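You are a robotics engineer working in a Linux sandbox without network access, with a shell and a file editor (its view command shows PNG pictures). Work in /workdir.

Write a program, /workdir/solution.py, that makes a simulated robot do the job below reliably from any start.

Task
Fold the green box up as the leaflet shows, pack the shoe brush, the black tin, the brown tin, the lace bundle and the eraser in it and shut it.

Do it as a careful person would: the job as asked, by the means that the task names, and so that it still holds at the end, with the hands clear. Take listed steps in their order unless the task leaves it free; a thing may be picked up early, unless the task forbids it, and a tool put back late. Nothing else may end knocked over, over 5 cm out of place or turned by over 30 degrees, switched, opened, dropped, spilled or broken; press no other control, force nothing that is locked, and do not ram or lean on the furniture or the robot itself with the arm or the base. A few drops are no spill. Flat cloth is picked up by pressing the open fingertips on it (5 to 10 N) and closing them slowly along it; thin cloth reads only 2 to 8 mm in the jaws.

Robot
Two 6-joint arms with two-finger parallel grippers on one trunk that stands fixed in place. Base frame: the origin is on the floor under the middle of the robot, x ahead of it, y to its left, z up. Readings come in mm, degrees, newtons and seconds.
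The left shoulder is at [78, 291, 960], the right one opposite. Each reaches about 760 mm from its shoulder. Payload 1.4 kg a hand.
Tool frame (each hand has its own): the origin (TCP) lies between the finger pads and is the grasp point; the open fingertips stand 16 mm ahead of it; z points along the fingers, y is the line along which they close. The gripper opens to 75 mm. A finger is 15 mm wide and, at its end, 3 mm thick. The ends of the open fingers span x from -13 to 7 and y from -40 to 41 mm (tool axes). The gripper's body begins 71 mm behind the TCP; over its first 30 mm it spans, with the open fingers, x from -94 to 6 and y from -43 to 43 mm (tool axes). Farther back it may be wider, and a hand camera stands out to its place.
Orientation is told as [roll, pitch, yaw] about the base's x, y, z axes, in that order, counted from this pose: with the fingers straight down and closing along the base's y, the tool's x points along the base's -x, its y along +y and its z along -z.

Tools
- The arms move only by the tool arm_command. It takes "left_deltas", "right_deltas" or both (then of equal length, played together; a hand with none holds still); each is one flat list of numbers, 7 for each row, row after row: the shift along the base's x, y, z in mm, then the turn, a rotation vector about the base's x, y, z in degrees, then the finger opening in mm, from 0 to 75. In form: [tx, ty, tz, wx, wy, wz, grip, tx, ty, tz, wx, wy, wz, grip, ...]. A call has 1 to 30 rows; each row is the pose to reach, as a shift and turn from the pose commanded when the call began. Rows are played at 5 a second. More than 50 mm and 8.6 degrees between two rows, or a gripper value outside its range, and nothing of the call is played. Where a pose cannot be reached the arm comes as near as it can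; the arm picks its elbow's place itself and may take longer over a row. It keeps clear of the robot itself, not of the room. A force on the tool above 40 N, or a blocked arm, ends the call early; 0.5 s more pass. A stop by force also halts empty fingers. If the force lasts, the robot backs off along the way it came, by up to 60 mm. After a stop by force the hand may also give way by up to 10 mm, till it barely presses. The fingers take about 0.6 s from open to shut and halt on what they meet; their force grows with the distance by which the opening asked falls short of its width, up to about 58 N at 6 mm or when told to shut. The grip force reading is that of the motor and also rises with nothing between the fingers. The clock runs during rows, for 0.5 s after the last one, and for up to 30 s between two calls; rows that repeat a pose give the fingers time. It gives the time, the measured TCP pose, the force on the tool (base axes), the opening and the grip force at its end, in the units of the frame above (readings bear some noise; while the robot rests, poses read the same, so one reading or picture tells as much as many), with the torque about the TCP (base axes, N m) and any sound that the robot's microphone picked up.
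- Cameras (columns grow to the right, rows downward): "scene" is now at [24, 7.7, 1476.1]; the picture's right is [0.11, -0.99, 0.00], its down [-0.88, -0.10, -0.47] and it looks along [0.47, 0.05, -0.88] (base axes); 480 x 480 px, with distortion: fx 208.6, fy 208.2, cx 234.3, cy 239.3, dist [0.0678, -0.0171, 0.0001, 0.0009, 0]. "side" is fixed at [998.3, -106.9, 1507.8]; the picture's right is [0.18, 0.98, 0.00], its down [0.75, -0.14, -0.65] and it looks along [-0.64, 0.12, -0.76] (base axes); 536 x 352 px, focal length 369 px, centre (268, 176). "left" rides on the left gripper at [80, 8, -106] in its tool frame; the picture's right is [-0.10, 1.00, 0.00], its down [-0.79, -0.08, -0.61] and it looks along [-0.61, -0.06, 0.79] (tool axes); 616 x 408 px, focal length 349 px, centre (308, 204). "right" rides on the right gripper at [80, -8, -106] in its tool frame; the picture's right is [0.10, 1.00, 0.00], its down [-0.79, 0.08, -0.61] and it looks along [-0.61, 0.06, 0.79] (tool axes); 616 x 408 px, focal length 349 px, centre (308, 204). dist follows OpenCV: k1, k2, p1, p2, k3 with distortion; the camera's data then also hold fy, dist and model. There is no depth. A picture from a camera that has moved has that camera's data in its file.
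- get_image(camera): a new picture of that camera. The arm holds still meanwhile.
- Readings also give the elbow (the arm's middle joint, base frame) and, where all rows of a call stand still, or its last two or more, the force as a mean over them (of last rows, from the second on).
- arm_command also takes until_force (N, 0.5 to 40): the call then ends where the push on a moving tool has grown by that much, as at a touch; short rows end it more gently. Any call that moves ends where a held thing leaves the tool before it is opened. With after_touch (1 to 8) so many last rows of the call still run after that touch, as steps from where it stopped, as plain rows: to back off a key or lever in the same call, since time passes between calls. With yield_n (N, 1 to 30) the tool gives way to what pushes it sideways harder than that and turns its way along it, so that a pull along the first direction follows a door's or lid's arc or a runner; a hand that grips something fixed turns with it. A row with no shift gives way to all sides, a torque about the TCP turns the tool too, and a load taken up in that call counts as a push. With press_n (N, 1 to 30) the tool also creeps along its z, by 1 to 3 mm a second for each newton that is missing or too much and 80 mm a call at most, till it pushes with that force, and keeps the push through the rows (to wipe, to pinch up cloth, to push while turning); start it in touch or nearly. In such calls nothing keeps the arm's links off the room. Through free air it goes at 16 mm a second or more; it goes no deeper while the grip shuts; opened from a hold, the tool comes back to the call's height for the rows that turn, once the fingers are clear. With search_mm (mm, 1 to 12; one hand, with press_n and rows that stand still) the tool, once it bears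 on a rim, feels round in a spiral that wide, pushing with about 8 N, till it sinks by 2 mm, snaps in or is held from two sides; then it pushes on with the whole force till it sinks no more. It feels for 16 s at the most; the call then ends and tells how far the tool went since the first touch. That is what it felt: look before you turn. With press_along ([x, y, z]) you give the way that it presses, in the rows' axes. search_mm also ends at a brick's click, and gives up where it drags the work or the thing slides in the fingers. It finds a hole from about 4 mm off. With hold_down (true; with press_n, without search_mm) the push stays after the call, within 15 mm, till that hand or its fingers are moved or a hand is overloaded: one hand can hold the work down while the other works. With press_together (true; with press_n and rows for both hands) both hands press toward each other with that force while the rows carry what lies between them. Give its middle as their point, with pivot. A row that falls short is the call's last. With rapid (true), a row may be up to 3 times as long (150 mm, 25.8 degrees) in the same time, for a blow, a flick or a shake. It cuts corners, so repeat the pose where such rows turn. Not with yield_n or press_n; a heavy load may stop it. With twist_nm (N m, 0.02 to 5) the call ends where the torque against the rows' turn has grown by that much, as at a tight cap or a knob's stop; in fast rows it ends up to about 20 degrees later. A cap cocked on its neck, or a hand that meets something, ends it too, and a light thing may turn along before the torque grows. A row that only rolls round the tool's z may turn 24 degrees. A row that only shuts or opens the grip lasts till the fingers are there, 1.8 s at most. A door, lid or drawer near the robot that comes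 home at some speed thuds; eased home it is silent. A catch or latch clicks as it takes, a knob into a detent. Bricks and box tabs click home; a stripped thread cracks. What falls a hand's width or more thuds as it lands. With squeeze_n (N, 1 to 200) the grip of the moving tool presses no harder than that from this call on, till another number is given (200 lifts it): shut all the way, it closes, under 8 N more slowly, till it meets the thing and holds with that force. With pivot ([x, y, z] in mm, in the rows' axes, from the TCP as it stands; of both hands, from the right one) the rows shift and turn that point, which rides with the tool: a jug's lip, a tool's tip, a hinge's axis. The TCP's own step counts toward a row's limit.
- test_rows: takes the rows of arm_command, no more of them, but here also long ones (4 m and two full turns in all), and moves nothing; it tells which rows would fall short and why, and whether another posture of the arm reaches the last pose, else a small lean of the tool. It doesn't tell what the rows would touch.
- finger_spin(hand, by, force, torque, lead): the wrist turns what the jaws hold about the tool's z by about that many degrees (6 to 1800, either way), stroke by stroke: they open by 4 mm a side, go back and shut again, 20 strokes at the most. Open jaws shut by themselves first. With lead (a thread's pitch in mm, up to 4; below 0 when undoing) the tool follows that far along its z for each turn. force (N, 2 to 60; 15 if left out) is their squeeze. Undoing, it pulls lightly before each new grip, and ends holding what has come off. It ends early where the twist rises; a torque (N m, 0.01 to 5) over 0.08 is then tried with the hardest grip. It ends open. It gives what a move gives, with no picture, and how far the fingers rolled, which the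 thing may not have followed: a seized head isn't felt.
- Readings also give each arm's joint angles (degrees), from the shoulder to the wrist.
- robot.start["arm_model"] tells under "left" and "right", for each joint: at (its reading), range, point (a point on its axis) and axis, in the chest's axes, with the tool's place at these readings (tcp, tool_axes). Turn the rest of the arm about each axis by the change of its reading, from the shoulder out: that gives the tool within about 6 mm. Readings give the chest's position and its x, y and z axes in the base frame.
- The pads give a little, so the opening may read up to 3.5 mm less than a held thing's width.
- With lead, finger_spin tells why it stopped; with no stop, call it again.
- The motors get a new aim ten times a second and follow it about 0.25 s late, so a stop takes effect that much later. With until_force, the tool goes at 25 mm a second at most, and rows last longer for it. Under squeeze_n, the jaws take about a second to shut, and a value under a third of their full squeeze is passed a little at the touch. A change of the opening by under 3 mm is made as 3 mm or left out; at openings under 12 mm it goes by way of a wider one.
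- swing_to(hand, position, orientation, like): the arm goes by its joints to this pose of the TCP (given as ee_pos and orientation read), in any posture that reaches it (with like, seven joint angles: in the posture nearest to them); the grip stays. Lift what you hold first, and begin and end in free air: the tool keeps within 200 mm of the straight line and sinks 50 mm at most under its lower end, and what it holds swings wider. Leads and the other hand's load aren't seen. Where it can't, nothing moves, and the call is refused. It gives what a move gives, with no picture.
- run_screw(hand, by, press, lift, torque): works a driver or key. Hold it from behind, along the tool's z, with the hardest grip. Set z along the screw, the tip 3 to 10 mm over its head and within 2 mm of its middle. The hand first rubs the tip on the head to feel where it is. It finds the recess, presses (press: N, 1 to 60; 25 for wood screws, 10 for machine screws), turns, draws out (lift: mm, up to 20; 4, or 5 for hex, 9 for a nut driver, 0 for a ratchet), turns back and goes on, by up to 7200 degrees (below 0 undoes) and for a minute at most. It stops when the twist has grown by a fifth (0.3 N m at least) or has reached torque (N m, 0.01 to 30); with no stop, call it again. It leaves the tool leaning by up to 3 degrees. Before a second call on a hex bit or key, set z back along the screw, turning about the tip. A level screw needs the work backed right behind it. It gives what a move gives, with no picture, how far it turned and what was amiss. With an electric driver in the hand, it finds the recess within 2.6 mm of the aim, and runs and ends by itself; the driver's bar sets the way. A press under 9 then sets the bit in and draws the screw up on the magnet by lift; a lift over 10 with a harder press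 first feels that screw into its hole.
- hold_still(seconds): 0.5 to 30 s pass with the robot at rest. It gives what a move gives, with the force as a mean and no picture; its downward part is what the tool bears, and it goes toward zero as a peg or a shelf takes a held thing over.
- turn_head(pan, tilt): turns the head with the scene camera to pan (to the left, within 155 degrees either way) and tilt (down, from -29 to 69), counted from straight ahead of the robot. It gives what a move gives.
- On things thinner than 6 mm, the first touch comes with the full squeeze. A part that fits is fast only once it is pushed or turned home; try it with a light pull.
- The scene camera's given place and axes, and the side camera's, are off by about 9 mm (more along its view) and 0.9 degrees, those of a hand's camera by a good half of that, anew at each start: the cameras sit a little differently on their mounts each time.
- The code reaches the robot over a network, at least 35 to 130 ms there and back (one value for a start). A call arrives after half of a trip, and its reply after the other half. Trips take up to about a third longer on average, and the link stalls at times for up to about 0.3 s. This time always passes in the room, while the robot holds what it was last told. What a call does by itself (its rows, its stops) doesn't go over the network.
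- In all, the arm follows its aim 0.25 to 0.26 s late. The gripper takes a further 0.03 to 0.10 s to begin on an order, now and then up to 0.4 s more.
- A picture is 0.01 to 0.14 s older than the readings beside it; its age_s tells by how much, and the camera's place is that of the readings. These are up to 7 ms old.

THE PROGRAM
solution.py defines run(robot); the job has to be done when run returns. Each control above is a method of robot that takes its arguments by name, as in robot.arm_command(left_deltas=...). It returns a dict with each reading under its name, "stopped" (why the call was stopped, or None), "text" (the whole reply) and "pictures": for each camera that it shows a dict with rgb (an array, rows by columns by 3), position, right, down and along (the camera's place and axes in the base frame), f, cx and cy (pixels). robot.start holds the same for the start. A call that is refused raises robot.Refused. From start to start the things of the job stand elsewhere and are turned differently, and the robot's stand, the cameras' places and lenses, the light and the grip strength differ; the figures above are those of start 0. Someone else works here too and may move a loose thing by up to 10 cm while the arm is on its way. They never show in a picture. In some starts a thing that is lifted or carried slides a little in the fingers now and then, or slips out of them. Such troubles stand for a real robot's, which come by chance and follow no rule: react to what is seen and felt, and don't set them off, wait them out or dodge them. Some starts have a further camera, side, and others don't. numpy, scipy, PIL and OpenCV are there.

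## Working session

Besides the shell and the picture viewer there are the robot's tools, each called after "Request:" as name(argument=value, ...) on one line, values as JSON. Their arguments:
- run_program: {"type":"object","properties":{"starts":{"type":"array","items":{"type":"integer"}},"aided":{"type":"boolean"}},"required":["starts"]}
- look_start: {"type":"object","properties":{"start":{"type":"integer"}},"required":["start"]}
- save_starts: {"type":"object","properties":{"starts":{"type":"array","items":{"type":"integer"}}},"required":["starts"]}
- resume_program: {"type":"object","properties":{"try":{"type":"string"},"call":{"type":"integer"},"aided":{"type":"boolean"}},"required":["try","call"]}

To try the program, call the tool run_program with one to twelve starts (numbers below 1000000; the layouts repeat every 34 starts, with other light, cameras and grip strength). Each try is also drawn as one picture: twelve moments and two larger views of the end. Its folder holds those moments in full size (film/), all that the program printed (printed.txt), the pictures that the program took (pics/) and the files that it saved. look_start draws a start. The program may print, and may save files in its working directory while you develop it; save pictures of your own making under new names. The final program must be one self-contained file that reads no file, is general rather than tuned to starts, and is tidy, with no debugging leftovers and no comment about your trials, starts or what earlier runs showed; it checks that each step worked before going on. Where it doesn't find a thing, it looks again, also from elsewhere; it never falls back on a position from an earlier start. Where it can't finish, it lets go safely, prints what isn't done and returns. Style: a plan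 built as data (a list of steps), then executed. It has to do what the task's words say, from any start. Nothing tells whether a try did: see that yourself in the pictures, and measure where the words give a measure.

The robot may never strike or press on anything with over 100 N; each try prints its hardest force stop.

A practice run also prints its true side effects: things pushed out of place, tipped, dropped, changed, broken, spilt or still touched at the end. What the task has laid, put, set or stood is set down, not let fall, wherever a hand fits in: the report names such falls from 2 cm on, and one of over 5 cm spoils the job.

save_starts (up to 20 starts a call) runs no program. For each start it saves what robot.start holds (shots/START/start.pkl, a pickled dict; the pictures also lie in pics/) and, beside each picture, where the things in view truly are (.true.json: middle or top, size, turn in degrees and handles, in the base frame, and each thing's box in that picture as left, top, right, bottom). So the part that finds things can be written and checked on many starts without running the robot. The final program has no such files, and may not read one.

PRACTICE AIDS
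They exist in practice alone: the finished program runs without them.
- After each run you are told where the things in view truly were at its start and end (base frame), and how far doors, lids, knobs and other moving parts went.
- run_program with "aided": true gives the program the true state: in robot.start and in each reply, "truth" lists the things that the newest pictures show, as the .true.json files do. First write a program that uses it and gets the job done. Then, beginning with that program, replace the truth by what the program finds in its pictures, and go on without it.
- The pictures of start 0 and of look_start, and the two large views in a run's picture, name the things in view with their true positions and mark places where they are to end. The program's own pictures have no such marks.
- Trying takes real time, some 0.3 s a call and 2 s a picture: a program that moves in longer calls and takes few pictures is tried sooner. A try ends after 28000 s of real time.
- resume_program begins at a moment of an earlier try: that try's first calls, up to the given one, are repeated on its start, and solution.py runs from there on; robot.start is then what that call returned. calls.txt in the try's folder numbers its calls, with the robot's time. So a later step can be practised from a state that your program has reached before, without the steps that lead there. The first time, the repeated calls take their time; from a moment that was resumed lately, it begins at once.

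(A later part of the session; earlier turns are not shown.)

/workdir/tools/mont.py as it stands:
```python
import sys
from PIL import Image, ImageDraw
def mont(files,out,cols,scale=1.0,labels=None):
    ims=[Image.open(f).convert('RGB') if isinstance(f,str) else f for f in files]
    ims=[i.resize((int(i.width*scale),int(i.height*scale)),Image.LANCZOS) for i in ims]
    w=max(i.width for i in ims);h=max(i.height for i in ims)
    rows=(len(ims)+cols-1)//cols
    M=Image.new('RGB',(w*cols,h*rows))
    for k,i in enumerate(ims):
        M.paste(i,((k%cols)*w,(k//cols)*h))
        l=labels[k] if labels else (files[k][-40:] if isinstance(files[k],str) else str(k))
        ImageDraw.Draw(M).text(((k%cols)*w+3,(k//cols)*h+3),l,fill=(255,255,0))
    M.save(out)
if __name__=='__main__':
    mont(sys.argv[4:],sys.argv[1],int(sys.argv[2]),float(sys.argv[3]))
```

```bash
cd /workdir; cat src/j_job.py src/k_plan.py
```

```text
# ---------------------------------------------------------------- the steps

# Where the free hand may press the box down (u, v, height).
FRONT_SPOTS = [(u, v, CARD) for u in (-60, -20, 20, 60) for v in (-40, 0, 40)]
TRAY_SPOTS = [(u, v, CARD) for u in (-45, 0, 45) for v in (-35, 10)]
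RIM_SPOTS = [(u, v, 54.5) for u in (-101.5, 101.5) for v in (-60, -30, 20)]
SHUT_SPOTS = [spot for spot in RIM_SPOTS if spot[1] < 0] + [(u, -89, 56) for u in (-90, -60, 60, 90)]


class Job(Packer):
    """The steps of the leaflet. Each leaves in `box` what it expects; a look afterwards tells how it went."""

    def touch(self, hand):
        """Press on the blank's base in postures that differ much; gives the readings and the points of the tool that touch."""
        room, _, spots, turns = self.holds(hand, [(0, -50, CARD), (0, 50, CARD)], -9 * Z, [self.box])
        good = (room > room.max(initial=0) - 10) & (PRESSES[turns, 2, 2] < -.85)
        holds, touches = list(zip(spots[good], turns[good])), []
        postures = [hand.posture(pressing(self.box, hold, height=40))[0] for hold in holds]
        for _ in range(2 * bool(holds)):
            i = cdist(postures, [hand.target]).argmax() if touches else cdist(postures, [hand.target]).argmin()
            self.travel({hand: (postures[i], 0)})
            with contextlib.suppress(Trouble):
                self.press({hand: holds[i]}, 9)
                touches.append((hand.actual() - hand.misreading(hand.read), PRESS_TIPS[holds[i][1]]))
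            self.lift_off({hand: holds[i]})
        self.stand_back()
        return touches

    def measure(self):
        """Find the blank and the furniture, and measure the arms and the cameras on the blank."""
        self.note_furniture(self.find_box())
        views = {hand: self.study(hand) for hand in self.hands}
        self.stand_back()
        before, scene = self.box, self.picture("scene")
        if norm(settle(before, scene).where - before.where) > 5 or min(map(len, views.values())) < 5:
            raise Trouble("the blank was not seen well, or has been moved")
        self.box = calibrate(views, dict.fromkeys(self.hands, ()), before)
        self.box = calibrate(views, {hand: self.touch(hand) for hand in self.hands}, before)
        locate(scene, self.box)
        eye, axes = scene.given
        self.head = (scene.eye - eye) @ axes, axes.T @ scene.axes
        self.note_furniture(scene)

    def get_ready(self):
        for _ in range(4):
            try:
                self.measure()
                self.see()
                return self.find_board()
            except Trouble as trouble:
                print(f"getting ready: {trouble}")
                self.back_off()
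        raise Trouble("could not get ready")

    def start(self, make, spots, press, need=12):
        """Begin the best of some moves, after shifting the box if the hands have too little room where it stands."""
        moves = make(self.box)
        score, *choice = self.choose(moves, self.box.where, spots, press)
        if score < need:
            better, place = self.survey(moves, spots, press)
            if better > score + 3:
                self.shift(place)
                score, *choice = self.choose(make(self.box), self.box.where, spots, press)
        return self.begin(*choice, press)

    def shift(self, place):
        """Slide the flat blank to a place, or lead it there by a wall, with a new grip whenever the wrist runs out."""
        if max(self.box.folds["left"], self.box.folds["right"]) < 70:
            self.slide(place)
            return self.look()
        for _ in range(4):
            here, course = self.box.where, self.course(place, 25)
            for share in (1, .6, .35):
                moves = carry_moves(self.box, [(where, {}) for where in course[:int(share * len(course)) + 2]])
                if self.choose(moves, here)[0] > 8:
                    break
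            self.carry(moves)
            self.look()
            if share == 1:
                return

    def pinch(self, hand, move, thickness):
        self.work(hand, move.parts["meet"], 12)
        self.grasp(hand, 0, squeeze_n=200)
        if abs(hand.opening - thickness + 1) > thickness / 2.2:
            raise Trouble("the fingers did not get hold of the card")

    def let_go(self, hand, move):
        self.carrying, self.box = False, move.boxes[-1]
        self.work(hand, move.parts["open"], rest=3, squeeze_n=200)
        self.work(hand, move.parts["away"], 14)
        self.unhold()

    def carry(self, moves):
        hand, move = self.begin(*self.choose(moves, self.box.where)[1:])
        self.pinch(hand, move, 10 if "front" in move.touches else CARD)
        self.carrying = True
        if len(move.parts["there"]) > 1:
            self.work(hand, move.parts["there"], 14)
            self.wait(8)
        self.work(hand, move.parts["back"], 14)
        self.let_go(hand, move)

    def lift(self, make, spots):
        hand, move = self.start(make, spots, 15, 14)
        count, shift = sum(part.startswith("lift") for part in move.parts), 0
        for stage in range(count):
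            sink, lift = move.parts[f"sink {stage}"], move.parts[f"lift {stage}"]
            self.work(hand, sink, 8, shift)
            if sink[-1][3].any():
                shift -= hand.lag() * Z
            self.work(hand, move.parts[f"meet {stage}"], 8, shift)
            self.work(hand, lift, 5.5, shift)
            if stage == count - 1:
                self.insist(hand, lift[-1], shift)
                self.wait(8)
            elif norm(hand.lag()) > 24:
                raise Trouble("the finger slipped off the card's edge")
            self.work(hand, move.parts[f"ease {stage}"], 9, shift)
        self.box = move.boxes[-1]
        self.work(hand, move.parts["away"], 14)
        self.unhold()

    def insist(self, hand, waypoint, shift):
        """Push harder while the card holds the finger back."""
        p, R, grip, wrench = waypoint
        for _ in range(3):
            force = norm(wrench[:3])
            behind = dot(hand.lag(), wrench[:3]) / force
            if behind < 3 or force > 12:
                break
            wrench = wrench * (1 + min(.4 * behind, 3.5) / force)
            self.work(hand, [(p, R, grip, wrench)], 5, shift, rest=2)

    def fold(self, make, spots, press, need=12):
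        hand, move = self.start(make, spots, press, need)
        if "meet" in move.parts:
            self.pinch(hand, move, CARD)
        self.work(hand, move.parts["fold"], 9)
        self.wait(8)
        self.work(hand, move.parts["ease"], 12)
        self.let_go(hand, move)

    def start_side(self, name):
        hand, move = self.start(lambda box: span_moves(box, name), None, 0)
        self.work(hand, move.parts["press"], 4, rest=2)
        self.work(hand, move.parts["squeeze"], rest=7, squeeze_n=14)
        self.work(hand, move.parts["lift"], 5)
        self.wait(5)
        self.work(hand, move.parts["ease"])
        self.let_go(hand, move)

    def raise_side(self, name):
        inward = -PANELS[name][1][0]
        self.lift(lambda box: side_moves(box, name), [(inward * u, v, CARD) for u in (0, 40) for v in (-60, -20, 20, 60)])

    def fold_ear(self, name):
        locked = self.box.folds["front"] > 80
        rows = (0, 50, 118, 190) if "front" in name else (0, -50) if locked else (0, -50, -118)
        self.fold(lambda box: ear_moves(box, name), [(u, v, CARD) for u in (-65, -20, 20, 65) for v in rows] + SHUT_SPOTS * locked, 8)

    def raise_front(self, _):
        squeeze = (8.5, 7, 9.5, 6)[self.tried["front"] % 4]
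        self.tried["front"] += 1
        self.lift(lambda box: front_moves(box, squeeze), FRONT_SPOTS)

    def roll_over(self, hand, push):
        """Push the front wall's flap over the ears, easing off each time that it catches on them."""
        self.work(hand, push[:13], 6)
        (p, R, grip, wrench), goal = push[11], 13
        for _ in range(20):
            self.work(hand, [push[goal]], 6)
            behind = -hand.lag()[2]
            if behind > 6.5:
                self.work(hand, [(p, R, grip, .3 * wrench)], 6)
            elif goal == len(push) - 1:
                return
            goal = min(goal + (behind < 11), len(push) - 1)
        raise Trouble("the flap does not get past the ears")

    def lock_front(self, _):
        hand, move = self.start(roll_moves, FRONT_SPOTS, 15)
        if "push" in move.parts:
            self.roll_over(hand, move.parts["push"])
        self.work(hand, move.parts["roll"], 6)
        self.work(hand, move.parts["pinch"], 6, rest=4)
        for _ in range(2):
            if hand.opening > 10.5 or hand.lag()[2] < -8:
                self.work(hand, move.parts["sink"], 6, rest=4)
                self.work(hand, move.parts["pinch"], 6, rest=4)
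        if not 6 < hand.opening < 18:
            raise Trouble("the fingers did not get hold of the front wall")
        self.box, other = move.boxes[-1], self.other(hand)
        self.unhold()
        ridge = self.helper(hand, move, self.box.where, {})[1]
        if not ridge:
            raise Trouble("the other hand finds no room to press the ridge")
        ridge = ridge.anew(self.box)
        self.travel({other: other.posture(ridge.ways[0])}, parking=False)
        for part in ("press", "harder", "press", "harder"):
            if not self.clicks:
                self.grasp(hand, 0)
                self.work(other, ridge.parts[part], 5, rest=3)
                self.grasp(hand, 20)
        self.work(hand, move.parts["away"], 12)
        self.work(other, ridge.parts["away"], 10)

    def tipping_plan(self, starts):
        """The best score, start and move for tipping the tray from one of these places.

        A course gives the box's place at the start, when it is tipped and at the end: it slides meanwhile, so that
        neither the tray nor the lid nor the hand meets anything.
        """
        box, random = self.box, self.random
        progress, folds = tipping(box)
        shapes = [box.folded(f) for f in folds]

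        def places(courses, steps):
            return interp1d(range(3), courses, axis=1)(progress[steps])

        def clear(courses):
            free = 25 - norm(np.diff(courses, axis=1, prepend=box.where + 0 * courses[:, :1]) * [1, 1, 2]).sum(1) / 100
            for k in range(len(shapes) - 1, -1 if len(starts) > 1 else 2, -1):
                good = free > 0
                free[good] = np.minimum(free[good], 3 * self.space([shapes[k]], places(courses[good], k)))
            return free

        def rate(courses, hand, move):
            scores = self.rate(hand, move, places(courses, np.clip(move.kept - 3, 0, len(shapes) - 1)))[0]
            return np.minimum(scores * .6 ** self.tried[move.name], clear(courses) if len(courses) < 99 else room)

        legs = random.normal(size=(5000, 3, 3)) * [60, 80, 35] * random.uniform(size=(5000, 3, 1)) * [[0], [2], [1.5]]
        courses = random.choice(starts, 5000)[:, None] + np.cumsum(legs, 1)
        room = clear(courses)
        courses, room = (part[np.argsort(-np.minimum(room, 12), kind="stable")[:250]] for part in (courses, room))
        moves = carry_moves(box, [(box.where, f) for f in folds], range(-45, 46, 15), (-60, -35, 0, 35, 60))
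        for move in moves:
            move.kept = np.r_[0, 2:len(move.ways) - 2:2, len(move.ways) - 1]
        rated = [(rate(courses, hand, move), hand, move) for move in moves for hand in self.hands]
        found = []
        for scores, hand, move in sorted(rated, key=lambda r: -r[0].max())[:6]:
            course = courses[scores.argmax()]
            for size in (25, 20, 14, 10, 6, 4):
                near = np.r_[[course], course + size * random.normal(size=(50, 3, 3)) * [1, 1, .4] * [[len(starts) > 1], [1], [1]]]
                scores = rate(near, hand, move)
                course = near[scores.argmax()]
            start, course = course[0], list(zip(places(course[None], slice(None))[0], folds))
            move = carrying(Box(*start, box.folds), course, *move.arguments[1:])
            found.append((min(scores.max(), self.choose([move], start)[0]), start, move))
        return max(found, key=lambda plan: plan[0])

    def raise_back(self, _):
        """Tip the tray onto its back wall, after shifting it if there is too little room for that where it stands."""
        score, _, move = self.tipping_plan(self.box.where[None])
        if score < 10:
            better, place, other = self.tipping_plan(self.places(self.box.where, 190, 400))
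            if better > score + 3:
                self.shift(place)
                move = other.anew(self.box)
        self.carry([move])

    def raise_lid(self, _):
        hand, move = self.start(swing_moves, TRAY_SPOTS + RIM_SPOTS, 12)
        self.work(hand, move.parts["push"], 14)
        self.wait(8)
        self.box = move.boxes[-1]
        self.work(hand, move.parts["ease"] + move.parts["away"], 16)
        self.unhold()

    def fold_wing(self, name):
        self.fold(lambda box: wing_moves(box, name), TRAY_SPOTS, 11, 9)

    def fold_tuck(self, _):
        self.fold(tuck_moves, TRAY_SPOTS + RIM_SPOTS, 12)

    def arrange(self, names):
        """Choose how the goods go into the tray, and shift the tray if the hands cannot fill it where it stands."""
        box = self.box
        choices = ARRANGEMENTS if len(names) == len(GOODS) else [self.arrangement]

        def plan(place, slots):
            return self.rate_arrangement(slots, names, Box(*place, box.folds)) - norm((place - box.where) * [1, 1, 3]) / 120, place, slots

        def best(plans):
            return max(plans, key=lambda plan: plan[0])

        here = there = best(plan(box.where, slots) for slots in choices)
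        for size in (190, 190, 190, 60, 30):
            if there[0] < 17 - size / 100 and here[0] < 13.5:
                places = self.places(box.where if size > 100 else there[1], size, 200)[:20]
                there = best([there] + [plan(place, choices[i % len(choices)] if size > 100 else there[2]) for i, place in enumerate(places)])
                there = best(plan(there[1], slots) for slots in choices)
        _, place, self.arrangement = there if there[0] > here[0] + .5 else here
        if place is not box.where:
            self.shift(place)

    def pack(self, name):
        self.find_goods([other for other in GOODS if other not in self.goods or other == name])
        self.furnish()
        if not self.packed(name):
            self.arrange([other for other in GOODS if other == name or not self.packed(other, 8)])
            self.put(name)

    def shut(self, _):
        hand, move = self.start(shut_moves, SHUT_SPOTS, 12)
        self.work(hand, move.parts["over"], 12, rest=2)
        self.box = move.boxes[move.held - 1]
        self.unhold()
        other = self.other(hand)
        self.travel({other: self.aside(other, move.swept(hand), move.keys[4])}, parking=False)
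        for part in ("hook", "enter", "down", "press"):
            if part in move.parts:
                self.work(hand, move.parts[part], 8, rest=2)
        self.wait(8)
        self.box = move.boxes[-1]
        self.work(hand, move.parts["away"], 10)

    def back_off(self):
        """Let go, and draw the hands back from what they touch; shut fingers that hold the box down leave last."""
        self.carrying = False
        for hand in sorted(self.hands, key=lambda hand: -hand.opening):
            if self.hold and hand is self.hold[0]:
                self.hold = None
            p, R = hand.pose(hand.actual())
            grip = min(hand.opening + 18, 75) if hand.opening > .8 or hand.grip else 0
            near = self.box and self.clearance(hand, hand.actual(), grip, self.box.blocks()) < 15
            for out in (unit(Z - 2 * R[:, 2]), -R[:, 2], Z) if near else ():
                with contextlib.suppress(Trouble):
                    self.work(hand, [(p, R, grip, np.zeros(6))], rest=3)
                    self.work(hand, [(p + 55 * out, R, grip, np.zeros(6))], 12)
                    break
        self.hold = None
# ---------------------------------------------------------------- the plan

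# A folding step is done when each panel of its goal stands at least at that angle. Loose panels may be moved by it too,
# and it builds on the steps for the things that it needs.
Step = collections.namedtuple("Step", "words action thing goal loose needs", defaults=({}, [], []))
FRONT_EARS, BACK_EARS = ["right front ear", "left front ear"], ["right back ear", "left back ear"]
LID, WINGS = ["back", "lid", "tuck"], ["right wing", "left wing"]
PLAN = [
    *(step for side in ("right", "left") for step in (
        Step(f"bend the {side} side off the table", Job.start_side, side, {side: 5}),
        Step(f"raise the {side} side", Job.raise_side, side, {side: 82}, family(side)))),
    *(Step(f"fold the {ear} in", Job.fold_ear, ear, {ear: 78}) for ear in FRONT_EARS + BACK_EARS[:1]),
    Step("raise the front wall", Job.raise_front, "front", {"front": 35}, ["inner"], FRONT_EARS),
    Step("roll the front wall over its ears and lock it", Job.lock_front, "tabs", {"front": 82}, ["inner"] + BACK_EARS),
    Step("fold the left back ear in", Job.fold_ear, BACK_EARS[1], {BACK_EARS[1]: 78}),
    Step("raise the back wall", Job.raise_back, "back", {"back": 22}, ["lid"] + BACK_EARS, BACK_EARS),
    Step("raise the lid", Job.raise_lid, "lid", {"lid": 11}, LID),
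    *(Step(f"fold the {wing} in", Job.fold_wing, wing, {wing: 89}, LID) for wing in WINGS),
    Step("fold the tuck in", Job.fold_tuck, "tuck", {"tuck": 62}, LID),
    *(Step(f"pack the {name}", Job.pack, name) for name in GOODS),
    Step("shut the lid", Job.shut, "box", {"back": 82, "lid": 89}, LID + WINGS, [*WINGS, "tuck", *GOODS]),
]
ATTEMPTS = 8
SLACK = 8   # by so many degrees or mm a finished step may miss its goal before it is done again


def done(job, step, leeway):
    if step.thing in GOODS:
        return job.packed(step.thing, leeway)
    if step.thing == "tabs" and not job.clicks and leeway < 2:
        return False
    return all(job.box.folds[name] >= least - leeway for name, least in step.goal.items())


def inspect(job, steps):
    """Look at what these steps were to bring about."""
    job.look([name for step in steps for name in step.goal], [name for step in steps for name in step.loose])
    with contextlib.suppress(Trouble):
        job.find_goods([step.thing for step in steps if step.thing in GOODS])


def carry_out(job, step):
    """Try a step till a look shows that it is done, after making good what it builds on."""
    needs = [earlier for earlier in PLAN if earlier.thing in step.needs]
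    for attempt in range(ATTEMPTS):
        if done(job, step, max(attempt - 2, 0)):
            return
        try:
            if needs and not (attempt and all(done(job, earlier, SLACK) for earlier in needs)):
                inspect(job, needs)
                for earlier in needs:
                    if not done(job, earlier, SLACK):
                        carry_out(job, earlier)
            step.action(job, step.thing)
        except Trouble as trouble:
            print(f"{step.words}: {trouble}")
            job.back_off()
        inspect(job, [step])
    if not done(job, step, SLACK):
        raise Trouble(f"could not {step.words}")


def run(robot):
    job, steps = Job(robot), list(PLAN)
    try:
        job.get_ready()
        while steps:
            carry_out(job, steps[0])
            steps.pop(0)
    except (Trouble, robot.Refused) as trouble:
        print(f"Stopped: {trouble}. Not done: {'; '.join(step.words for step in steps)}.")
        job.back_off()
    with contextlib.suppress(Trouble, robot.Refused):
        job.stand_back()
```

```bash
cd /workdir; cat src/f_watching.py src/g_folding.py
```

```text
# ---------------------------------------------------------------- looking

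BOARD = 9.0   # the thickness of the board on which the goods lie
PALM = np.array(list(itertools.product((-94, 6), (-45, 45), (-69, -100))), float)
# What stands around the work, from corner to corner in the table's axes: cloths, socks, shelf board, lasts and post.
SURROUNDINGS = np.array([[(-1200, 400, 0), (-745, 680, 52)], [(-240, 395, 0), (85, 660, 10)], [(25, -800, 220), (450, 200, 295)],
                         [(105, -800, 295), (450, 0, 380)], [(20, 160, -100), (65, 215, 900)]], float)


def shown(hand, a, points, blocks=()):
    """The share of these points that a hand's camera would show in each posture, past its fingers, the beam and the blocks."""
    eyes, axes = hand.camera(a, hand.errors)
    local = (points - eyes[:, None]) @ axes
    right, down = np.moveaxis(local[..., :2] / np.maximum(local[..., 2:], 1), -1, 0)
    framed = (abs(right) < .82) & (down > -.55) & (down < np.where(abs(right) < .2, .25, -.08))
    return (framed & ~pierces(eyes[:, None], points, [BEAM, *blocks])).mean(1)


class Watcher(Body):
    """Finds out where things are, and how the arms and cameras are off."""

    def __init__(self, robot):
        super().__init__(robot)
        self.head = np.zeros(3), np.eye(3)   # how the scene camera truly sits on its mount
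        self.random = np.random.default_rng(0)
        self.goods, self.board = {}, None    # for each of the goods: if it is in the tray, its place and its yaw
        self.woods = {name: [wood_samples(data["rgb"])] for name, data in robot.start["pictures"].items()}

    def picture(self, name):
        data = self.robot.get_image(camera=name)["pictures"][name]
        (eye, axes), balls = camera_pose(data), {hand.name: hand.balls(hand.actual(), hand.opening) for hand in self.hands}
        self.woods[name] = (self.woods[name] + [wood_samples(data["rgb"])])[:8]
        white = np.median(np.concatenate(self.woods[name] + [np.full((1, 3), 4.9, np.float32)]), 0)
        if name == "scene":
            picture = Picture(data, eye + axes @ self.head[0], axes @ self.head[1], white, np.concatenate(list(balls.values())))
            picture.given, picture.doubt = (eye, axes), np.repeat([1.5, .1], 3)
            return picture
        hand = getattr(self, name)
        R = axes @ hand.mount[1].T
        hand.read = hand.angles(eye - R @ hand.mount[0], R)
        (eye, axes), (p, R) = hand.camera(hand.read, hand.errors), hand.pose(hand.read + hand.misreading(hand.read))
        balls[name][:HAND] = eye - 999 * axes[:, 2]
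        parts = [p + points @ R.T for points in (*np.split(fingers(hand.opening), 2), PALM)]
        picture = Picture(data, eye, axes, white, np.concatenate(list(balls.values())), parts)
        picture.read = hand.read
        return picture

    def views(self, hand, targets, distances, margin):
        """The postures, clear of everything, in which a hand's camera looks at one of these points."""
        sight = PRESSES @ hand.mount[1] @ unit([0, -.25, 1])
        offsets = -apply(PRESSES, hand.mount[0]) - np.array(distances)[:, None, None] * sight
        p = (np.array(targets)[:, None, None] + offsets).reshape(-1, 3)
        turn = np.arange(len(p)) % len(PRESSES)
        a, other = hand.solve(p, PRESSES[turn]), self.other(hand)
        a = a[(hand.room(a) > 10) & (sight[turn, 2] < -.55)]
        return a[self.clearance(hand, a, 75., self.box.blocks(), other.balls(other.actual(), other.opening)[None]) > margin]

    def stand_back(self):
        self.travel({hand: (np.r_[azimuth, hand.parked[1:]], 75) for hand, azimuth in zip(self.hands, (45, -25))})

    def find_box(self):
        """Find the flat blank and what stands around it, with the head turned if need be."""
        self.stand_back()
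        pan, tilt = self.robot.start["head pan, tilt"]
        for turn in (0, 20, -20, 45):
            if turn:
                self.robot.turn_head(pan=pan + turn, tilt=tilt)
            picture = self.picture("scene")
            if boxes := find_blank(picture):
                self.box, pictures = boxes[0], []
                self.note_furniture(picture)
                for hand in self.hands:
                    self.lookout(hand, np.concatenate([box.rim()[::4] for box in boxes]))
                    pictures.append(self.picture(hand.name))
                self.box = max(boxes, key=lambda box: sum(locate(copy.copy(picture), box) for picture in pictures))
                return picture
        raise Trouble("the blank is nowhere to be seen")

    def note_furniture(self, picture):
        rating, corner, axes = find_table(picture, self.box.origin)
        foot, turn = find_leaflet(picture, corner, axes)
        leaning_back = turn @ rot(-27 * X)
        self.table, self.head_place = (corner, axes), picture.eye
        self.room = [BEAM, MAST, (foot + leaning_back @ [0, 58, 148], leaning_back, np.array([212, 60, 150.]))]
        self.room += [(corner + axes @ (low + high) / 2, axes, (high - low) / 2) for low, high in SURROUNDINGS]
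        self.furniture = self.room

    def inland(self, points):
        """How far points lie within the table's near edge and its right end."""
        corner, axes = self.table
        along, back, _ = np.moveaxis((points - corner) @ axes, -1, 0)
        return np.minimum(np.minimum(back, -along), np.minimum(along + 1000, 715 - back))

    def study(self, hand, count=9):
        """Pictures of the blank from postures that differ as much as possible, each located on the blank."""
        box = self.box
        self.stand_back()
        a = self.views(hand, box.place([(u, v, 0) for u in (-90, 0, 90) for v in (-130, 0, 130)]), (280, 340, 400), 55)
        share = shown(hand, a, box.place(MARKS[MARK_CUT][::8]))
        a = a[share.argsort()[-max(len(a) // 2, 60):]]
        chosen = [hand.target]
        while len(chosen) <= min(count, len(a)):
            chosen.append(a[cdist(a * [1, 1, 1, .8, .8, .6], np.array(chosen) * [1, 1, 1, .8, .8, .6]).min(1).argmax()])
        pictures, chosen = [], chosen[1:]
        while chosen:
            goal = chosen.pop(cdist(chosen, [hand.target]).argmin())
            with contextlib.suppress(Trouble):
                self.travel({hand: (goal, 75)})
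                picture = self.picture(hand.name)
                if locate(picture, box) > .6:
                    pictures.append(picture)
        return pictures

    def lookout(self, hand, points, variety=0., blocks=()):
        """Bring a hand to a near posture from which its camera shows most of these points past the blocks."""
        middle = points.mean(0)
        a = self.views(hand, [middle], (300, 370, 440), 45)
        aside = norm(cross(hand.chain(a)[0] - middle, unit(self.head_place - middle)))
        costs = abs((a - hand.target) * [1, 1, 1, .8, .7, .6]).max(1, initial=0) / 100 + .7 * ramp(aside, 200, 80)
        costs += variety * self.random.normal(size=len(a)) - (6 if blocks else 2.5) * shown(hand, a, points, blocks)
        for goal in a[costs.argsort()[:3]]:
            with contextlib.suppress(Trouble):
                return self.travel({hand: (goal, 75)}, parking=False)

    def see(self, sought=(), loose=(), step=32, earlier=()):
        """Fit the box to a new picture from each camera; gives the share of its edges found, the folds' doubts and the pictures.

        Panels that are sought may stand at any angle, loose ones most likely near the one expected.
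        """
        pictures = [*map(self.picture, ("left", "right", "scene")), *earlier]
        names = [name for name in PANELS if name in (*sought, *loose)]
        box, share, doubts = fit(place_roughly(self.box, pictures, sought, step), pictures, freedom(6, 2, 1, names))
        for _ in range(2 * bool(names)):
            before, (box, leads) = box, scan(box, pictures, names, self.box)
            jump = max(abs(box.folds[name] - before.folds[name]) for name in names)
            box, share, doubts = fit(box, pictures, freedom(6, 2, 1, names), (5, 3, 3))
            doubts.update({name: max(doubts[name], 10 - lead) for name, lead in leads.items()})
            if jump < 5:
                break
        self.box = box
        return share, doubts, pictures

    def look(self, sought=(), loose=()):
        """Find out where the box is and how these panels stand; what is unclear or surprising is looked at from elsewhere too."""
        expected, more, earlier = self.box.folds, [], []
        for variety in (0, .3, .6):
            points = np.concatenate([self.box.rim()[::5]] + [self.box.on(name, PANELS[name][3]) for name in (*sought, *sought, *loose)])
            for hand in self.hands:
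                self.lookout(hand, points, variety)
            self.box = self.box.folded(expected)
            share, doubts, pictures = self.see([*sought, *more], loose, 64 if variety else 32, earlier)
            unclear = [name for name in sought if doubts[name] > 4]
            surprised = any(abs(self.box.folds[name] - expected[name]) > 25 for name in PANELS)
            if share > .4 and not unclear and (variety or not surprised):
                return
            earlier, more = pictures[:2] * int(share > .4), list(PANELS)[1:] * int(variety and share < .4)
        self.box = self.box.folded({name: expected[name] for name in unclear if doubts[name] > 8})

    def glance(self):
        """With the hands at the box, make sure that it is still where it was."""
        before = self.box
        self.see()
        if norm((self.box.where - before.where) * [1, 1, 3]) > 14:
            raise Trouble("the box has been moved")

    def in_tray(self, points):
        return (abs((points - self.box.origin) @ self.box.R)[..., :2] < PANELS["base"][3][2, :2]).all(-1)

    def lying(self, box=None):
        """The place and the yaw of each of the known goods; those in the tray go along with the box."""
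        box = box or self.box
        return {name: (box.place(place), box.yaw + yaw) if inside else (place, yaw) for name, (inside, place, yaw) in self.goods.items()}

    def note_good(self, name, place, yaw):
        box = self.box
        self.goods[name] = (True, (place - box.origin) @ box.R, yaw - box.yaw) if self.in_tray(place) else (False, place, yaw)

    def support(self, point):
        """The height of what lies under a point: the tray's base, the board or the table."""
        if self.in_tray(point):
            return TABLE + CARD
        return TABLE + BOARD * (not self.board or distances(point * [1, 1, 0] + TABLE * Z, [self.board]) < 1)

    def bare(self, points):
        """Whether a thing could lie at these points: in the tray, or on the table and clear of what stands around."""
        return self.in_tray(points) | (self.inland(points) > 25) & (distances(points, self.room[2:]) > 25)

    def spot(self, picture, name, near, size, least=.4, share=.9):
        """Note where one of the goods lies, if a picture shows it around a point, and that share of it at least."""
        rating, place, yaw = find_good(picture, name, near, size, self.bare)
        ray = place + np.mean(GOODS[name][2:]) * Z - picture.eye
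        place = place + ray * (self.support(place) - place[2]) / ray[2]
        found = rating > least and picture.shows(outline(name, place, yaw) + GOODS[name][2] * Z, self.box.blocks()) > share
        if found:   # on wood, a thing's flank and shadow make it seem nearer
            self.note_good(name, place + 5 * unit(ray * [1, 1, 0]) * (not self.in_tray(place)), yaw)
        return found

    def review(self, hand, names, variety=0.):
        """Look with a hand's camera at the places of these goods; gives those that are not seen near them."""
        points = np.concatenate([outline(name, *self.lying()[name])[::2] + 10 * Z for name in names])
        self.lookout(hand, points, variety, self.box.blocks())
        picture = self.picture(hand.name)
        return [name for name in names if not self.spot(picture, name, self.lying()[name][0], 40, .3)]

    def find_goods(self, names):
        """Look for goods where they were, then all over the table, with a hand's camera at one likely place after another."""
        unseen = [name for name in names if name in self.goods]
        for variety, hand in itertools.product((0, .5), sorted(self.hands, key=lambda hand: norm(hand.at() - self.box.origin))):
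            unseen = unseen and self.review(hand, unseen, variety)
        hidden = [name for name in unseen if self.goods[name][0]]   # these stay in the tray unless they are plainly elsewhere
        names = unseen + [name for name in names if name not in self.goods]
        if not names:
            return
        self.goods = {name: where for name, where in self.goods.items() if name not in names or name in hidden}
        (corner, axes), scene = self.table, self.picture("scene")
        hints = [find_good(scene, name, corner + axes @ [-400, 250, 5], 520, self.bare)[1] for name in names]
        places = [self.board[0]] if self.board else []
        places += [np.median(hints, 0), self.box.origin] + [corner + axes @ [along, 200, 5] for along in (-170, -400, -700)]
        for count, (variety, middle, hand) in enumerate(itertools.product((0, .5), places, (self.right, self.left))):
            self.lookout(hand, grid(middle + 15 * Z, 110, 55).reshape(-1, 3), variety, self.box.blocks())
            picture = self.picture(hand.name)
            names = [name for name in names if not self.spot(picture, name, middle, 190, .5 if name in hidden else .4)]
            if set(names) <= set(hidden if count > 4 else ()):
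                return
        raise Trouble(f"the {names[0]} is nowhere to be seen")

    def furnish(self, but=None):
        """Count the board and the goods outside the tray as furniture."""
        self.furniture = self.room + [self.board] + [as_block(name, place, yaw, 5) for name, (inside, place, yaw) in self.goods.items()
                                                     if not inside and name != but]

    def find_board(self):
        """The board lies under the goods, and the brush lies across it."""
        self.find_goods(list(GOODS))
        middle, axes = np.mean([place for place, _ in self.lying().values()], 0), yawed(self.lying()["shoe brush"][1])
        self.board = np.r_[middle[:2], TABLE + BOARD / 2], axes, np.array([96, 151, BOARD / 2])
        self.furnish()
# ---------------------------------------------------------------- folding with two hands

# How far the middle of the box's way over the table may lie off the straight line (x, y, yaw).
BULGES = np.array([(0, 0, 0), *((size * cos(a), size * sin(a), 0) for size in (30, 70) for a in range(0, 360, 60)), (0, 0, 25), (0, 0, -25)])


def curve(a, b, bulge, t):
    return a + t * (b - a) + 4 * t * (1 - t) * bulge


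def pressing(box, hold, force=(0, 0, 0), height=0):
    """The waypoint at which shut fingers press on a spot of the box, or hover over it."""
    spot, turn = hold
    return way(box.place(spot) + height * Z, PRESSES[turn], 0, force, PRESS_TIPS[turn])
< truncated lines 252-336 >
...aypoint."""
        (p, R, grip, wrench, _), box = self.keys, self.boxes[0]
        places = places.reshape(len(places), -1, 3)
        turn = yawed(places[..., 2] - box.yaw)
        return (apply(turn, p - box.origin) + places * [1, 1, 0] + TABLE * Z, turn @ R, grip,
                np.concatenate([apply(turn, wrench[:, :3]), apply(turn, wrench[:, 3:])], -1))


class Folder(Watcher):
    """Chooses which hand works and how the other one holds the box down, and brings both there."""

    def __init__(self, robot):
        super().__init__(robot)
        self.hold, self.tried = None, collections.Counter()

    def rate(self, hand, move, places):
        """How much room a move leaves to a hand's arm, in mm, with the box at each place; and the arm's postures."""
        p, R, grip, wrench = move.elsewhere(places)
        a = hand.solve(p, R)
        free = 3 * hand.room(a).min(1) - 999 * (abs(np.diff(a, axis=1)).max((1, 2)) > 100)
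        good, free = free > 3, np.minimum(free, 0)
        if good.any():
            aim, balls = hand.aim(a[good], hand.torques(a[good], wrench[good])), hand.balls(a[good], grip)
            free[good] = np.min([3 * hand.room(a[good]), 3 * hand.room(aim), 3 * hand.slack(a[good], aim) + 8,
                                 65 - 5 * abs(aim - hand.aim(a[good]))[..., 3],
                                 gaps(balls, self.furniture).min(-1) - 5, tucked(balls) - 15,
                                 (balls[..., 2] - RADII)[..., HAND:].min(-1) - TABLE - 10,
                                 gaps(hand.aimed_balls(aim, grip), [BEAM]).min(-1) + 3], (0, 2))
        return np.minimum(free, min(move.fit, 30) if free.max() > 0 else 0) - move.cost, a

    def holds(self, hand, spots, force, boxes):
        """The ways to press with shut fingers on one of these spots of the box, wherever these boxes stand."""
        which, turn = np.divmod(np.arange(len(spots) * len(PRESSES)), len(PRESSES))
        free, swept = np.full(len(which), 30.), np.zeros((len(which), 0, len(RADII), 3))
        for _, group in itertools.groupby(boxes, lambda box: (box.x, box.y, box.yaw)):
            group = list(group)
            raised = [b for box in group for b in box.blocks() if b[0][2] > TABLE + 4] + [BEAM]
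            R, lever = PRESSES[turn], apply(PRESSES, PRESS_TIPS)[turn]
            p = group[0].place(spots)[which] - lever
            a = hand.solve(p, R)
            free = np.min([free, 3 * hand.room(a), 3 * hand.room(hand.solve(p + 30 * Z, R)), self.inland(p + lever)], 0)
            which, turn, free, swept, a, lever = (part[free > 8] for part in (which, turn, free, swept, a, lever))
            aim, plain = (hand.aim(a, hand.torques(a, np.c_[np.tile(f, (len(a), 1)), cross(lever / 1000, f)]))
                          for f in (force, force * Z))
            balls, aimed = hand.balls(a, 0.), hand.aimed_balls(aim, 0.)
            free = np.min([free, gaps(balls, self.furniture).min(-1) - 5, gaps(aimed, [BEAM]).min(-1),
                           3 * hand.room(aim), 3 * hand.slack(a, np.array([aim, plain])).min(0), gaps(balls, raised)[:, 4:].min(-1) + 8,
                           gaps(balls, [TABLETOP])[:, FINGERS:].min(-1)], 0)
            hovering = hand.aimed_balls(hand.aim(a), 0.) + 30 * Z
            swept = np.concatenate([swept, np.stack([balls, aimed, hand.aimed_balls(plain, 0.), hovering], 1)], 1)
            which, turn, free, swept, a = (part[free > 3] for part in (which, turn, free, swept, a))
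        return free - .01 * abs(a - hand.target).max(1, initial=0), swept, np.array(spots, float)[which], turn

    def helper(self, hand, move, place, known):
        """The best move, with its score, by which the other hand helps while a hand stays at the end of its own move."""
        other, places = self.other(hand), np.array([place], float)
        if (other, "helpers") not in known:
            rated = [(self.rate(other, helper, places), helper) for helper in move.helpers]
            known[other, "helpers"] = [(score, other.balls(a[[0, -1]], 0.), helper) for ((score,), (a,)), helper in rated if score > 0]
        p, R, grip, _ = move.elsewhere(places)
        busy = hand.balls(hand.solve(p[0, -3:], R[0, -3:]), grip[-3:])
        return max(((min(score, between(balls, busy).min() - 12 - helper.cost), helper) for score, balls, helper in known[other, "helpers"]),
                   key=lambda pair: pair[0], default=(0, None))

    def choose(self, moves, place, spots=None, press=0, hands=None):
        """With the box at a place: the best score, its hand and move, and with spots the other hand's hold."""
        places = np.array([place], float)
        rated = [(move.trust * .6 ** self.tried[move.name], *self.rate(hand, move, places), hand, move)
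                 for move in moves for hand in hands or self.hands]
        best, known, weighed = (0, None, None, None), {}, collections.Counter()
        for trust, (score,), (a,), hand, move in sorted(rated, key=lambda r: -r[0] * r[1][0]):
            if trust * score > best[0] + 1 and move.helpers:
                score = min(score, self.helper(hand, move, place, known)[0])
            if trust * score <= best[0] + 1 or weighed[hand] > 14:
                continue
            weighed[hand] += 1
            p, _, grip, wrench = move.elsewhere(places)
            boxes = [Box(*(b.where + place - move.boxes[0].where), b.folds) for b in move.keys[4]]
            swept, hold = hand.balls(a, grip), None
            score = min(score, min(gaps(b, box.blocks())[-12:].min() for b, box in zip(swept, boxes)) - 5 - move.cost)
            if spots is not None:
                held = sum(move.kept < move.held)
                p, wrench, grip, a, swept, boxes = p[0, :held], wrench[0, :held], grip[:held], a[:held], swept[:held], boxes[:held]
                other, forces = self.other(hand), wrench[:, :3] * [1, 1, 0]
                if other not in known:
                    known[other] = self.holds(other, spots, -press * Z - .7 * forces[norm(forces).argmax()], boxes[::-2])
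                room, balls, spot, turn = known[other]
                twist = abs(cross((p - boxes[0].place(spot)[:, None]) / 1000, forces)[..., 2] + wrench[:, 5]).max(1)
                scores = np.minimum(np.minimum(room, 75 - 100 * twist) - move.cost, score + .001 * room)
                good = scores > best[0]
                if not good.any():
                    continue
                aimed = hand.aimed_balls(hand.aim(a, hand.torques(a, wrench)), grip)
                for k, these in enumerate((swept, aimed, aimed, aimed[[0, -1]])):
                    good = scores > best[0]
                    scores[good] = np.minimum(scores[good], between(balls[good, k], these) - 10 - move.cost)
                score, hold = scores.max(), (spot[scores.argmax()], turn[scores.argmax()])
            if trust * score > best[0]:
                best = trust * score, hand, move, hold
        return best

    def space(self, boxes, places):
        """How far the box in these shapes stays from everything else, and within the table, at each place."""
        box, rims = boxes[0], np.concatenate([b.rim() for b in boxes])
        rims[rims[:, 2] < TABLE + 58, 2] = TABLE   # the walls pass under the beam
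        free = distances(box.carried(rims, places), self.furniture + [COLUMN]).min(1)
        return np.minimum(free, self.inland(box.carried(box.on("base", [(0, 0, 0)]), places)[:, 0]) - 70)

    def places(self, middle, size, count):
        """Places around a middle to which the box can be slid."""
        box, here, found = self.box, self.box.where, [middle[None]]
        least = min(self.space([box], here[None])[0] - 1, 6)
        for _ in range(count // 10):
            places = middle + self.random.uniform(-size, size, (count, 3)) * [1, 1.2, .55]
            places = places[self.space([box], places) > 7]
            for bulge in BULGES:
                clear = np.arange(len(places))
                for t in (.5, .25, .75):
                    clear = clear[self.space([box], curve(here, places[clear], bulge, t)) > least]
                found, places = found + [places[clear]], np.delete(places, clear, 0)
            if sum(map(len, found)) >= count:
                break
        return np.concatenate(found)[:count]

    def course(self, place, step):
        """The places, so far apart, on the straightest clear way of the box to a place."""
        here = self.box.where
        t = spread(0, 1, step / max(norm((place - here) * [1, 1, 4]), step))[:, None]
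        ways = curve(here, place, BULGES[:, None], np.linspace(.15, .85, 7)[:, None])
        free = np.array([self.space([self.box], places).min() for places in ways])
        return curve(here, place, BULGES[(np.minimum(free, 8) - norm(BULGES) / 40).argmax()], t)

    def survey(self, moves, spots=None, press=0):
        """The best score with its place, among those to which the box can be slid."""
        here, found = self.box.where, []
        wide = self.places(here, 190, 400)
        for hand in self.hands:
            best = -99, here
            for size, trials in ((None, 14), (40, 8), (15, 5)):
                places = self.places(best[1], size, 100) if size else wide
                effort = norm((places - here) * [1, 1, 3]) / 60
                bounds = np.max([move.trust * self.rate(hand, move, places)[0] for move in moves], 0)
                bounds = np.minimum(bounds, 3 * self.space(moves[0].boxes[::6], places)) - effort
                for _ in range(trials):
                    i = bounds.argmax()
                    if bounds[i] < best[0] + 2:
                        break
                    score = min(self.choose(moves, places[i], spots, press, [hand])[0] - effort[i], bounds[i])
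                    best = max(best, (score, places[i]), key=lambda pair: pair[0])
                    bounds -= np.exp(-(norm((places - places[i]) * [1, 1, 3]) / (size or 70) * 2) ** 2) * (bounds[i] - score + 1)
                if best[0] > 17:
                    break
            found.append(best)
        return max(found, key=lambda pair: pair[0])

    def aside(self, hand, swept, boxes):
        """A near posture for an idle hand, out of the way of the other arm's postures and of the box in these shapes."""
        noise = self.random.normal(size=(300, 6)) * self.random.uniform(size=(300, 1)) * [45, 25, 25, 20, 15, 0]
        goals = np.r_[[hand.target], hand.target + noise[:150], hand.parked + noise[150:]]
        goals = goals[hand.room(goals) > 5]
        free = self.clearance(hand, goals, hand.grip, [block for box in boxes for block in box.blocks()], swept)
        if free.max() < 12:
            raise Trouble(f"the {hand.name} hand cannot make way")
        return goals[(2 * np.minimum(free, 40) - abs(goals - hand.target).max(1) / 3).argmax()], hand.grip

    def begin(self, hand, move, hold, press=0):
        """Bring a hand to a move's first waypoint, and press the box down with the other one; gives the move as it is now."""
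        if hand is None:
            raise Trouble("the hands find no room to work")
        other = self.other(hand)
        self.tried[move.name] += 1
        goal = other.posture(pressing(self.box, hold, height=30)) if hold else self.aside(other, move.swept(hand), move.keys[4])
        self.travel({other: goal, hand: hand.posture(move.ways[0])})
        self.glance()
        if hold:
            self.hold = other, hold, press
            self.press({other: hold}, press)
        return hand, move.anew(self.box)

    def press(self, holds, force):
        self.move({hand: [pressing(self.box, hold, height=5)] for hand, hold in holds.items()}, step=12)
        self.move({hand: [pressing(self.box, hold, -f * Z) for f in (3, force)] for hand, hold in holds.items()}, step=3)

    def lift_off(self, holds):
        self.move({hand: [pressing(self.box, hold, height=h) for h in (0, 30)] for hand, hold in holds.items()}, step=12)

    def work(self, hand, waypoints, step=8, shift=0, rest=1, **options):
        """Move a hand while the one that holds the box pushes back against it."""
        rows = hand.line([(p + shift, *more) for p, *more in waypoints], step)
        tracks = {hand: rows + rows[-1:] * rest}
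        if self.hold:
            other, hold, press = self.hold
            tracks[other] = [(other.target, 0, pressing(self.box, hold, -press * Z - wrench[:3] * [.7, .7, 0])[3])
                             for _, _, wrench in tracks[hand]]
        self.play(tracks, **options)

    def unhold(self):
        if self.hold:
            (hand, hold, _), self.hold = self.hold, None
            self.lift_off({hand: hold})

    def slide(self, place):
        """Slide the box over the table with a fingertip of each hand."""
        box, change = self.box, place - self.box.where
        boxes = [Box(*where, box.folds) for where in self.course(place, 10)]
        spots = [(u, v, CARD) for u in (-60, 60) for v in (-55, 60)]
        spots += [(u, v, CARD) for u in (-60, 60) for v, name in ((-175, "front"), (120, "back"), (180, "back"), (250, "back"))
                  if box.folds[name] < 2]
        (room, balls, spot, turn), (room2, balls2, spot2, turn2) = (
            self.holds(hand, spots, -10 * Z + 4 * unit(change * [1, 1, 0]), [boxes[0], boxes[len(boxes) // 2], boxes[-1]])
            for hand in self.hands)
        best = 3, None
        for i in np.random.default_rng(0).permutation(len(room))[:60 if len(room2) else 0]:
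            apart = np.min([between(balls2[:, k], balls[i, k]) for k in range(balls.shape[1])], 0)
            scores = np.minimum(np.minimum(room2, apart - 10), room[i]) * np.minimum(norm(spot2 - spot[i]) / 320, 1) ** 2
            if scores.max() > best[0]:
                best = scores.max(), {self.left: (spot[i], turn[i]), self.right: (spot2[scores.argmax()], turn2[scores.argmax()])}
        holds = best[1]
        if not holds:
            raise Trouble("the hands cannot slide the box there")
        self.travel({hand: hand.posture(pressing(box, hold, height=30)) for hand, hold in holds.items()})
        self.glance()
        self.press(holds, 10)
        drags = {hand: 5 * unit(boxes[-1].place(hold[0]) - boxes[-2].place(hold[0])) for hand, hold in holds.items()}
        self.move({hand: [pressing(b, hold, -10 * Z + 5 * unit(b.place(hold[0]) - a.place(hold[0])))
                          for a, b in zip(boxes, boxes[1:])] for hand, hold in holds.items()}, step=12, rest=2)
        self.box = boxes[-1]
        for _ in range(4):
            lags = {hand: (self.box.place(spot) - hand.at(PRESS_TIPS[turn])) * [1, 1, 0] for hand, (spot, turn) in holds.items()}
            if max(map(norm, lags.values())) < 4:
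                break
            drags = {hand: drags[hand] + unit(lag) * min(.2 * norm(lag), 2) for hand, lag in lags.items()}
            self.move({hand: [pressing(self.box, hold, drags[hand] - 10 * Z)] for hand, hold in holds.items()}, rest=2)
        self.lift_off(holds)
```

```bash
cd /workdir; cat tools/dry.py tools/all.sh tools/why.py tools/dv.py tools/ed.py
```

```text
"""dry run against an ideal robot: python3 tools/dry.py START..."""
from dv import *
from fake import Fake
_act=Hand.actual
Hand.actual=lambda h: getattr(h,'target',None) if hasattr(h,'target') else _act(h)
class Dry(Job):
    def __init__(s,n):
        r=Fake(n);super().__init__(r);T=s.T=things(r.start);g=T['green box'];s.box=Box(*g['centre'][:2],g['yaw']);s.out=[]
        s.note_furniture(s.picture('scene'));s.find_board();s.stand_back()
    def find_goods(s,names):
        for n in names:
            t=s.T[n]
            if n not in s.goods: s.goods[n]=False,np.r_[t['centre'][:2],749.],t['yaw']+90*(n=='eraser')
    def spot(s,*a): return True
    def see(s,*a): return 1,dict.fromkeys(PANELS,1),[]
    def picture(s,n):
        r=super().picture(n)
        return r
    def grasp(s,h,g,**o): super().grasp(h,g,**o);h.opening=60 if g==50 else g or s.width
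    def pinch(s,h,m,t): s.width=t-1;super().pinch(h,m,t)
    def start_side(s,n): s.width=60;super().start_side(n)
    def fetch(s,n,slot): r=super().fetch(n,slot);s.width=r[1];s.out.append(f'{r[0].name[0]}{s.transfer(n,slot,s.box,s.lying())[0]:.0f}/{np.degrees(np.arccos(-r[2][1][2,2])):.0f}');return r
    def work(s,h,w,*a,**k):
        super().work(h,w,*a,**k)
        if k.get('rest')==4: h.opening=8.5
    def choose(s,*a): s.last=r=super().choose(*a);return r
    def begin(s,h,m,*a):
        s.out.append(f'{h.name[0] if h else "-"}{s.last[0]:.0f}');return super().begin(h,m,*a)
    def shift(s,p): s.out.append('>%d,%d,%d'%tuple(p-s.box.where));super().shift(p)
def go(n,B=None,steps=None,save=None):
    B=B or Dry(n);t00=time.process_time()
    for i,st in enumerate(PLAN):
        if steps and i not in steps: continue
        if save: pickle.dump({k:v for k,v in B.__dict__.items() if k not in('last',)},open(f'/tmp/dry_{n}_{i}.pkl','wb'))
        B.out=[];t=time.process_time()
        try:
            for k in range(3):
                if not done(B,st,0): st.action(B,st.thing);B.clicks=i>7;B.look(st.goal,st.loose)
        except Exception as e:
            print(f'{i}:',*B.out,'FAIL',repr(e) if not isinstance(e,Trouble) else e,B.box.where.round(),end=' ');break
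        print(f'{i}:',*B.out,f'({time.process_time()-t:.0f})' if time.process_time()-t>25 else '',end='| ',flush=True)
    print('cpu',round(time.process_time()-t00),'rows',B.robot.rows//2,'MB',__import__('resource').getrusage(0).ru_maxrss//1024);return B
def load(n,i):
    B=Dry.__new__(Dry);B.__dict__.update(pickle.load(open(f'/tmp/dry_{n}_{i}.pkl','rb')))
    B.goods={k:v if len(v)==3 else (False,*v) for k,v in B.goods.items()};return B
if __name__=='__main__':
    for n in sys.argv[1:]: print(n,end=') ');go(int(n),save=True)
#!/bin/bash
# all.sh layouts...: dry runs on a snapshot of src, results in /tmp/dry/N.txt
mkdir -p /tmp/dry; cd /workdir; export SRC=$(mktemp -d); cp src/* $SRC
echo "$@" | tr ' ' '\n' | xargs -P${P:-2} -I{} sh -c './py tools/dry.py {} > /tmp/dry/{}.txt 2>&1'
for n in "$@"; do cat /tmp/dry/$n.txt; done
from dry import *
from mont import mont
from PIL import Image
def explain(B,moves,place,spots=None,press=0,n=4,hands=None):
    pl=np.array([place],float);rows=[]
    for m in moves:
        for h in hands or B.hands:
            p,R,g,w=m.elsewhere(pl);a=h.solve(p,R)[0];w=w[0]
            if h.room(a).min()<-130 or np.isnan(a).any(): continue
            aim=h.aim(a,h.torques(a,w));bl=h.balls(a,g);ba=h.aimed_balls(aim,g)
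            c=dict(room=3*h.room(a).min(),raim=3*h.room(aim).min(),slack=3*h.slack(a,aim).min()+8,baim=gaps(ba,[BEAM]).min()+3,give=(65-5*abs(aim-h.aim(a))[...,3]).min(),table=(bl[...,2]-RADII)[...,HAND:].min()-TABLE-10,beam=gaps(bl,[BEAM]).min()-5,furn=gaps(bl,B.furniture[1:]).min()-5,tuck=tucked(bl).min()-15,fit=m.fit)
            rows.append((min(c.values())-m.cost,h,m,c,bl,ba,p[0],w,a))
    for sc,h,m,c,bl,ba,p,w,a in sorted(rows,key=lambda r:-r[0])[:n]:
        J=np.minimum(a-h.low,h.high-a).min(0).argmin()+1
        print(h.name[0],[x if not isinstance(x,tuple) else [float(y) for y in x] for x in m.arguments if not isinstance(x,list) and np.ndim(x)<2],round(sc),' '.join(f'{k}={v:.0f}' for k,v in c.items() if v<30),f'J{J}','ball',np.argmin(gaps(bl,B.furniture).min(0)),end=' ')
        if spots is not None and sc>-10:
            k=sum(m.kept<m.held);f=w[:k,:3]*[1,1,0];bx=[Box(*place,b.folds) for b in m.keys[4]][:k]
            room,balls,spot,turn=B.holds(B.other(h),spots,-press*Z-.7*f[norm(f).argmax()],bx[::-2])
            if not len(room): print('no holds');continue
            tw=75-100*abs(np.cross((p[:k]-bx[0].place(spot)[:,None])/1000,f)[...,2]+w[:k,5]).max(1)
            d=[between(balls[:,j],t[:k])-10 for j,t in enumerate((bl,ba,ba))];al=np.min([room,tw,*d],0);i=al.argmax()
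            print('holds',len(room),spot[i][:2],'room',round(room[i]),'twist',round(tw[i]),'apart',[round(x[i]) for x in d],end='')
        print()
def topview(B,boxes=(),k=2.,balls=(),side=False):
    im=np.full((int(800/k),int(1200/k),3),255,np.uint8)
    P=(lambda p:np.c_[(650-p[:,1])/k,(1400-p[:,2])/k].astype(np.int32)) if side else (lambda p:np.c_[(650-p[:,1])/k,(780-p[:,0])/k].astype(np.int32))
    for m,A,h in B.furniture+[COLUMN]:
        c=m+(np.array(list(itertools.product((-1,1),repeat=3)))*h)@A.T;cv2.polylines(im,[cv2.convexHull(P(c))],True,(150,150,150))
    c,ax=B.table;cv2.polylines(im,[P(c+np.c_[TABLE_OUTLINE,np.zeros(6)]@ax.T)],False,(0,0,255))
    for b,col in zip([B.box]+list(boxes),[(0,160,0),(255,0,0),(0,0,0),(200,0,200)]*5):
        for name,p in PANELS.items(): cv2.polylines(im,[P(b.on(name,p[3]))],True,col)
    for bs,col in zip([h.balls(h.target,h.grip) for h in B.hands]+list(balls),[(255,120,0),(0,150,255),(255,0,255),(120,120,0)]*5):
        for b,r in zip(P(bs),RADII): cv2.circle(im,tuple(b.tolist()),int(r/k),col)
    return Image.fromarray(im)
def show(B,**k): mont([topview(B,**k),topview(B,side=True,**k)],'/workdir/v/a.png',2,1,['',''])
def fail(n,i):
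    import traceback
    B=load(n,i);st=PLAN[i];B.out=[]
    try:
        for k in range(3):
            if not done(B,st,0): st.action(B,st.thing);B.look(st.goal,st.loose)
    except Trouble as e:
        tb=e.__traceback__;fr=[]
        while tb: fr.append(tb.tb_frame);tb=tb.tb_next
        print(B.out,e,'<'.join(f'{f.f_code.co_name}:{f.f_lineno}' for f in fr[:0:-1]));return B,[f.f_locals for f in fr[::-1]]
    print(B.out);return B,None
def everywhere(B,ms,spots,press,n=1500,top=25):
    rng=np.random.default_rng(1);P=rng.uniform([100,-300,-180],[620,480,180],(n*12,3));P=P[B.space([B.box],P)>7][:n];out=[]
    sp=3*B.space(ms[0].boxes[::6],P)
    for h in B.hands:
        S=np.minimum(np.max([B.rate(h,m,P)[0] for m in ms],0),sp)
        for i in np.argsort(-S)[:top]:
            if S[i]>3: r=B.choose(ms,P[i],spots,press,[h]);out.append((round(min(r[0],S[i])),round(S[i]),h.name[0],P[i].round().tolist(),r[2] and re.sub(r"np.\w+\((.*?)\)|'",r'\1',r[2].name)[:80]))
    print(len(P),'places')
    for o in sorted(out,key=lambda o:-o[0])[:7]: print(*o)
"""development shell: loads src/*"""
import sys,os,glob,pickle,time
sys.path.insert(0,'/workdir/tools')
for _f in sorted(glob.glob(os.environ.get('SRC','/workdir/src')+'/*.py')): exec(compile(open(_f).read(),_f,'exec'),globals())
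np.set_printoptions(precision=1,suppress=True,linewidth=200)
TN={'left side':'left','right side':'right','front wall':'front','wall top':'top','inner wall':'inner','back wall':'back','left lid wing':'left wing','right lid wing':'right wing','lid flap':'tuck','tuck flap':'tuck','tuck':'tuck'}
def things(r): t=r.get('truth',[]);return {x['name']:x for x in (t['things'] if isinstance(t,dict) else t)}
def short(n): return n if ' ' not in n else ''.join(w[0] for w in n.split())
"""exact replacements in src files"""
import glob
def rep(f,a,b,n=1):
    p=glob.glob(f'/workdir/src/{f}_*.py')[0] if len(f)==1 else '/workdir/'+f;s=open(p).read()
    assert s.count(a)==n,(f,s.count(a),a[:70]);open(p,'w').write(s.replace(a,b))
def cut(f,a,b,new=''):
    """replace from the start of a up to (not including) b"""
    p=glob.glob(f'/workdir/src/{f}_*.py')[0] if len(f)==1 else '/workdir/'+f;s=open(p).read()
    assert s.count(a)==1,(f,s.count(a),a[:70]);i=s.index(a);j=s.index(b,i+1) if b else len(s);open(p,'w').write(s[:i]+new+s[j:]);return s[i:j]
```

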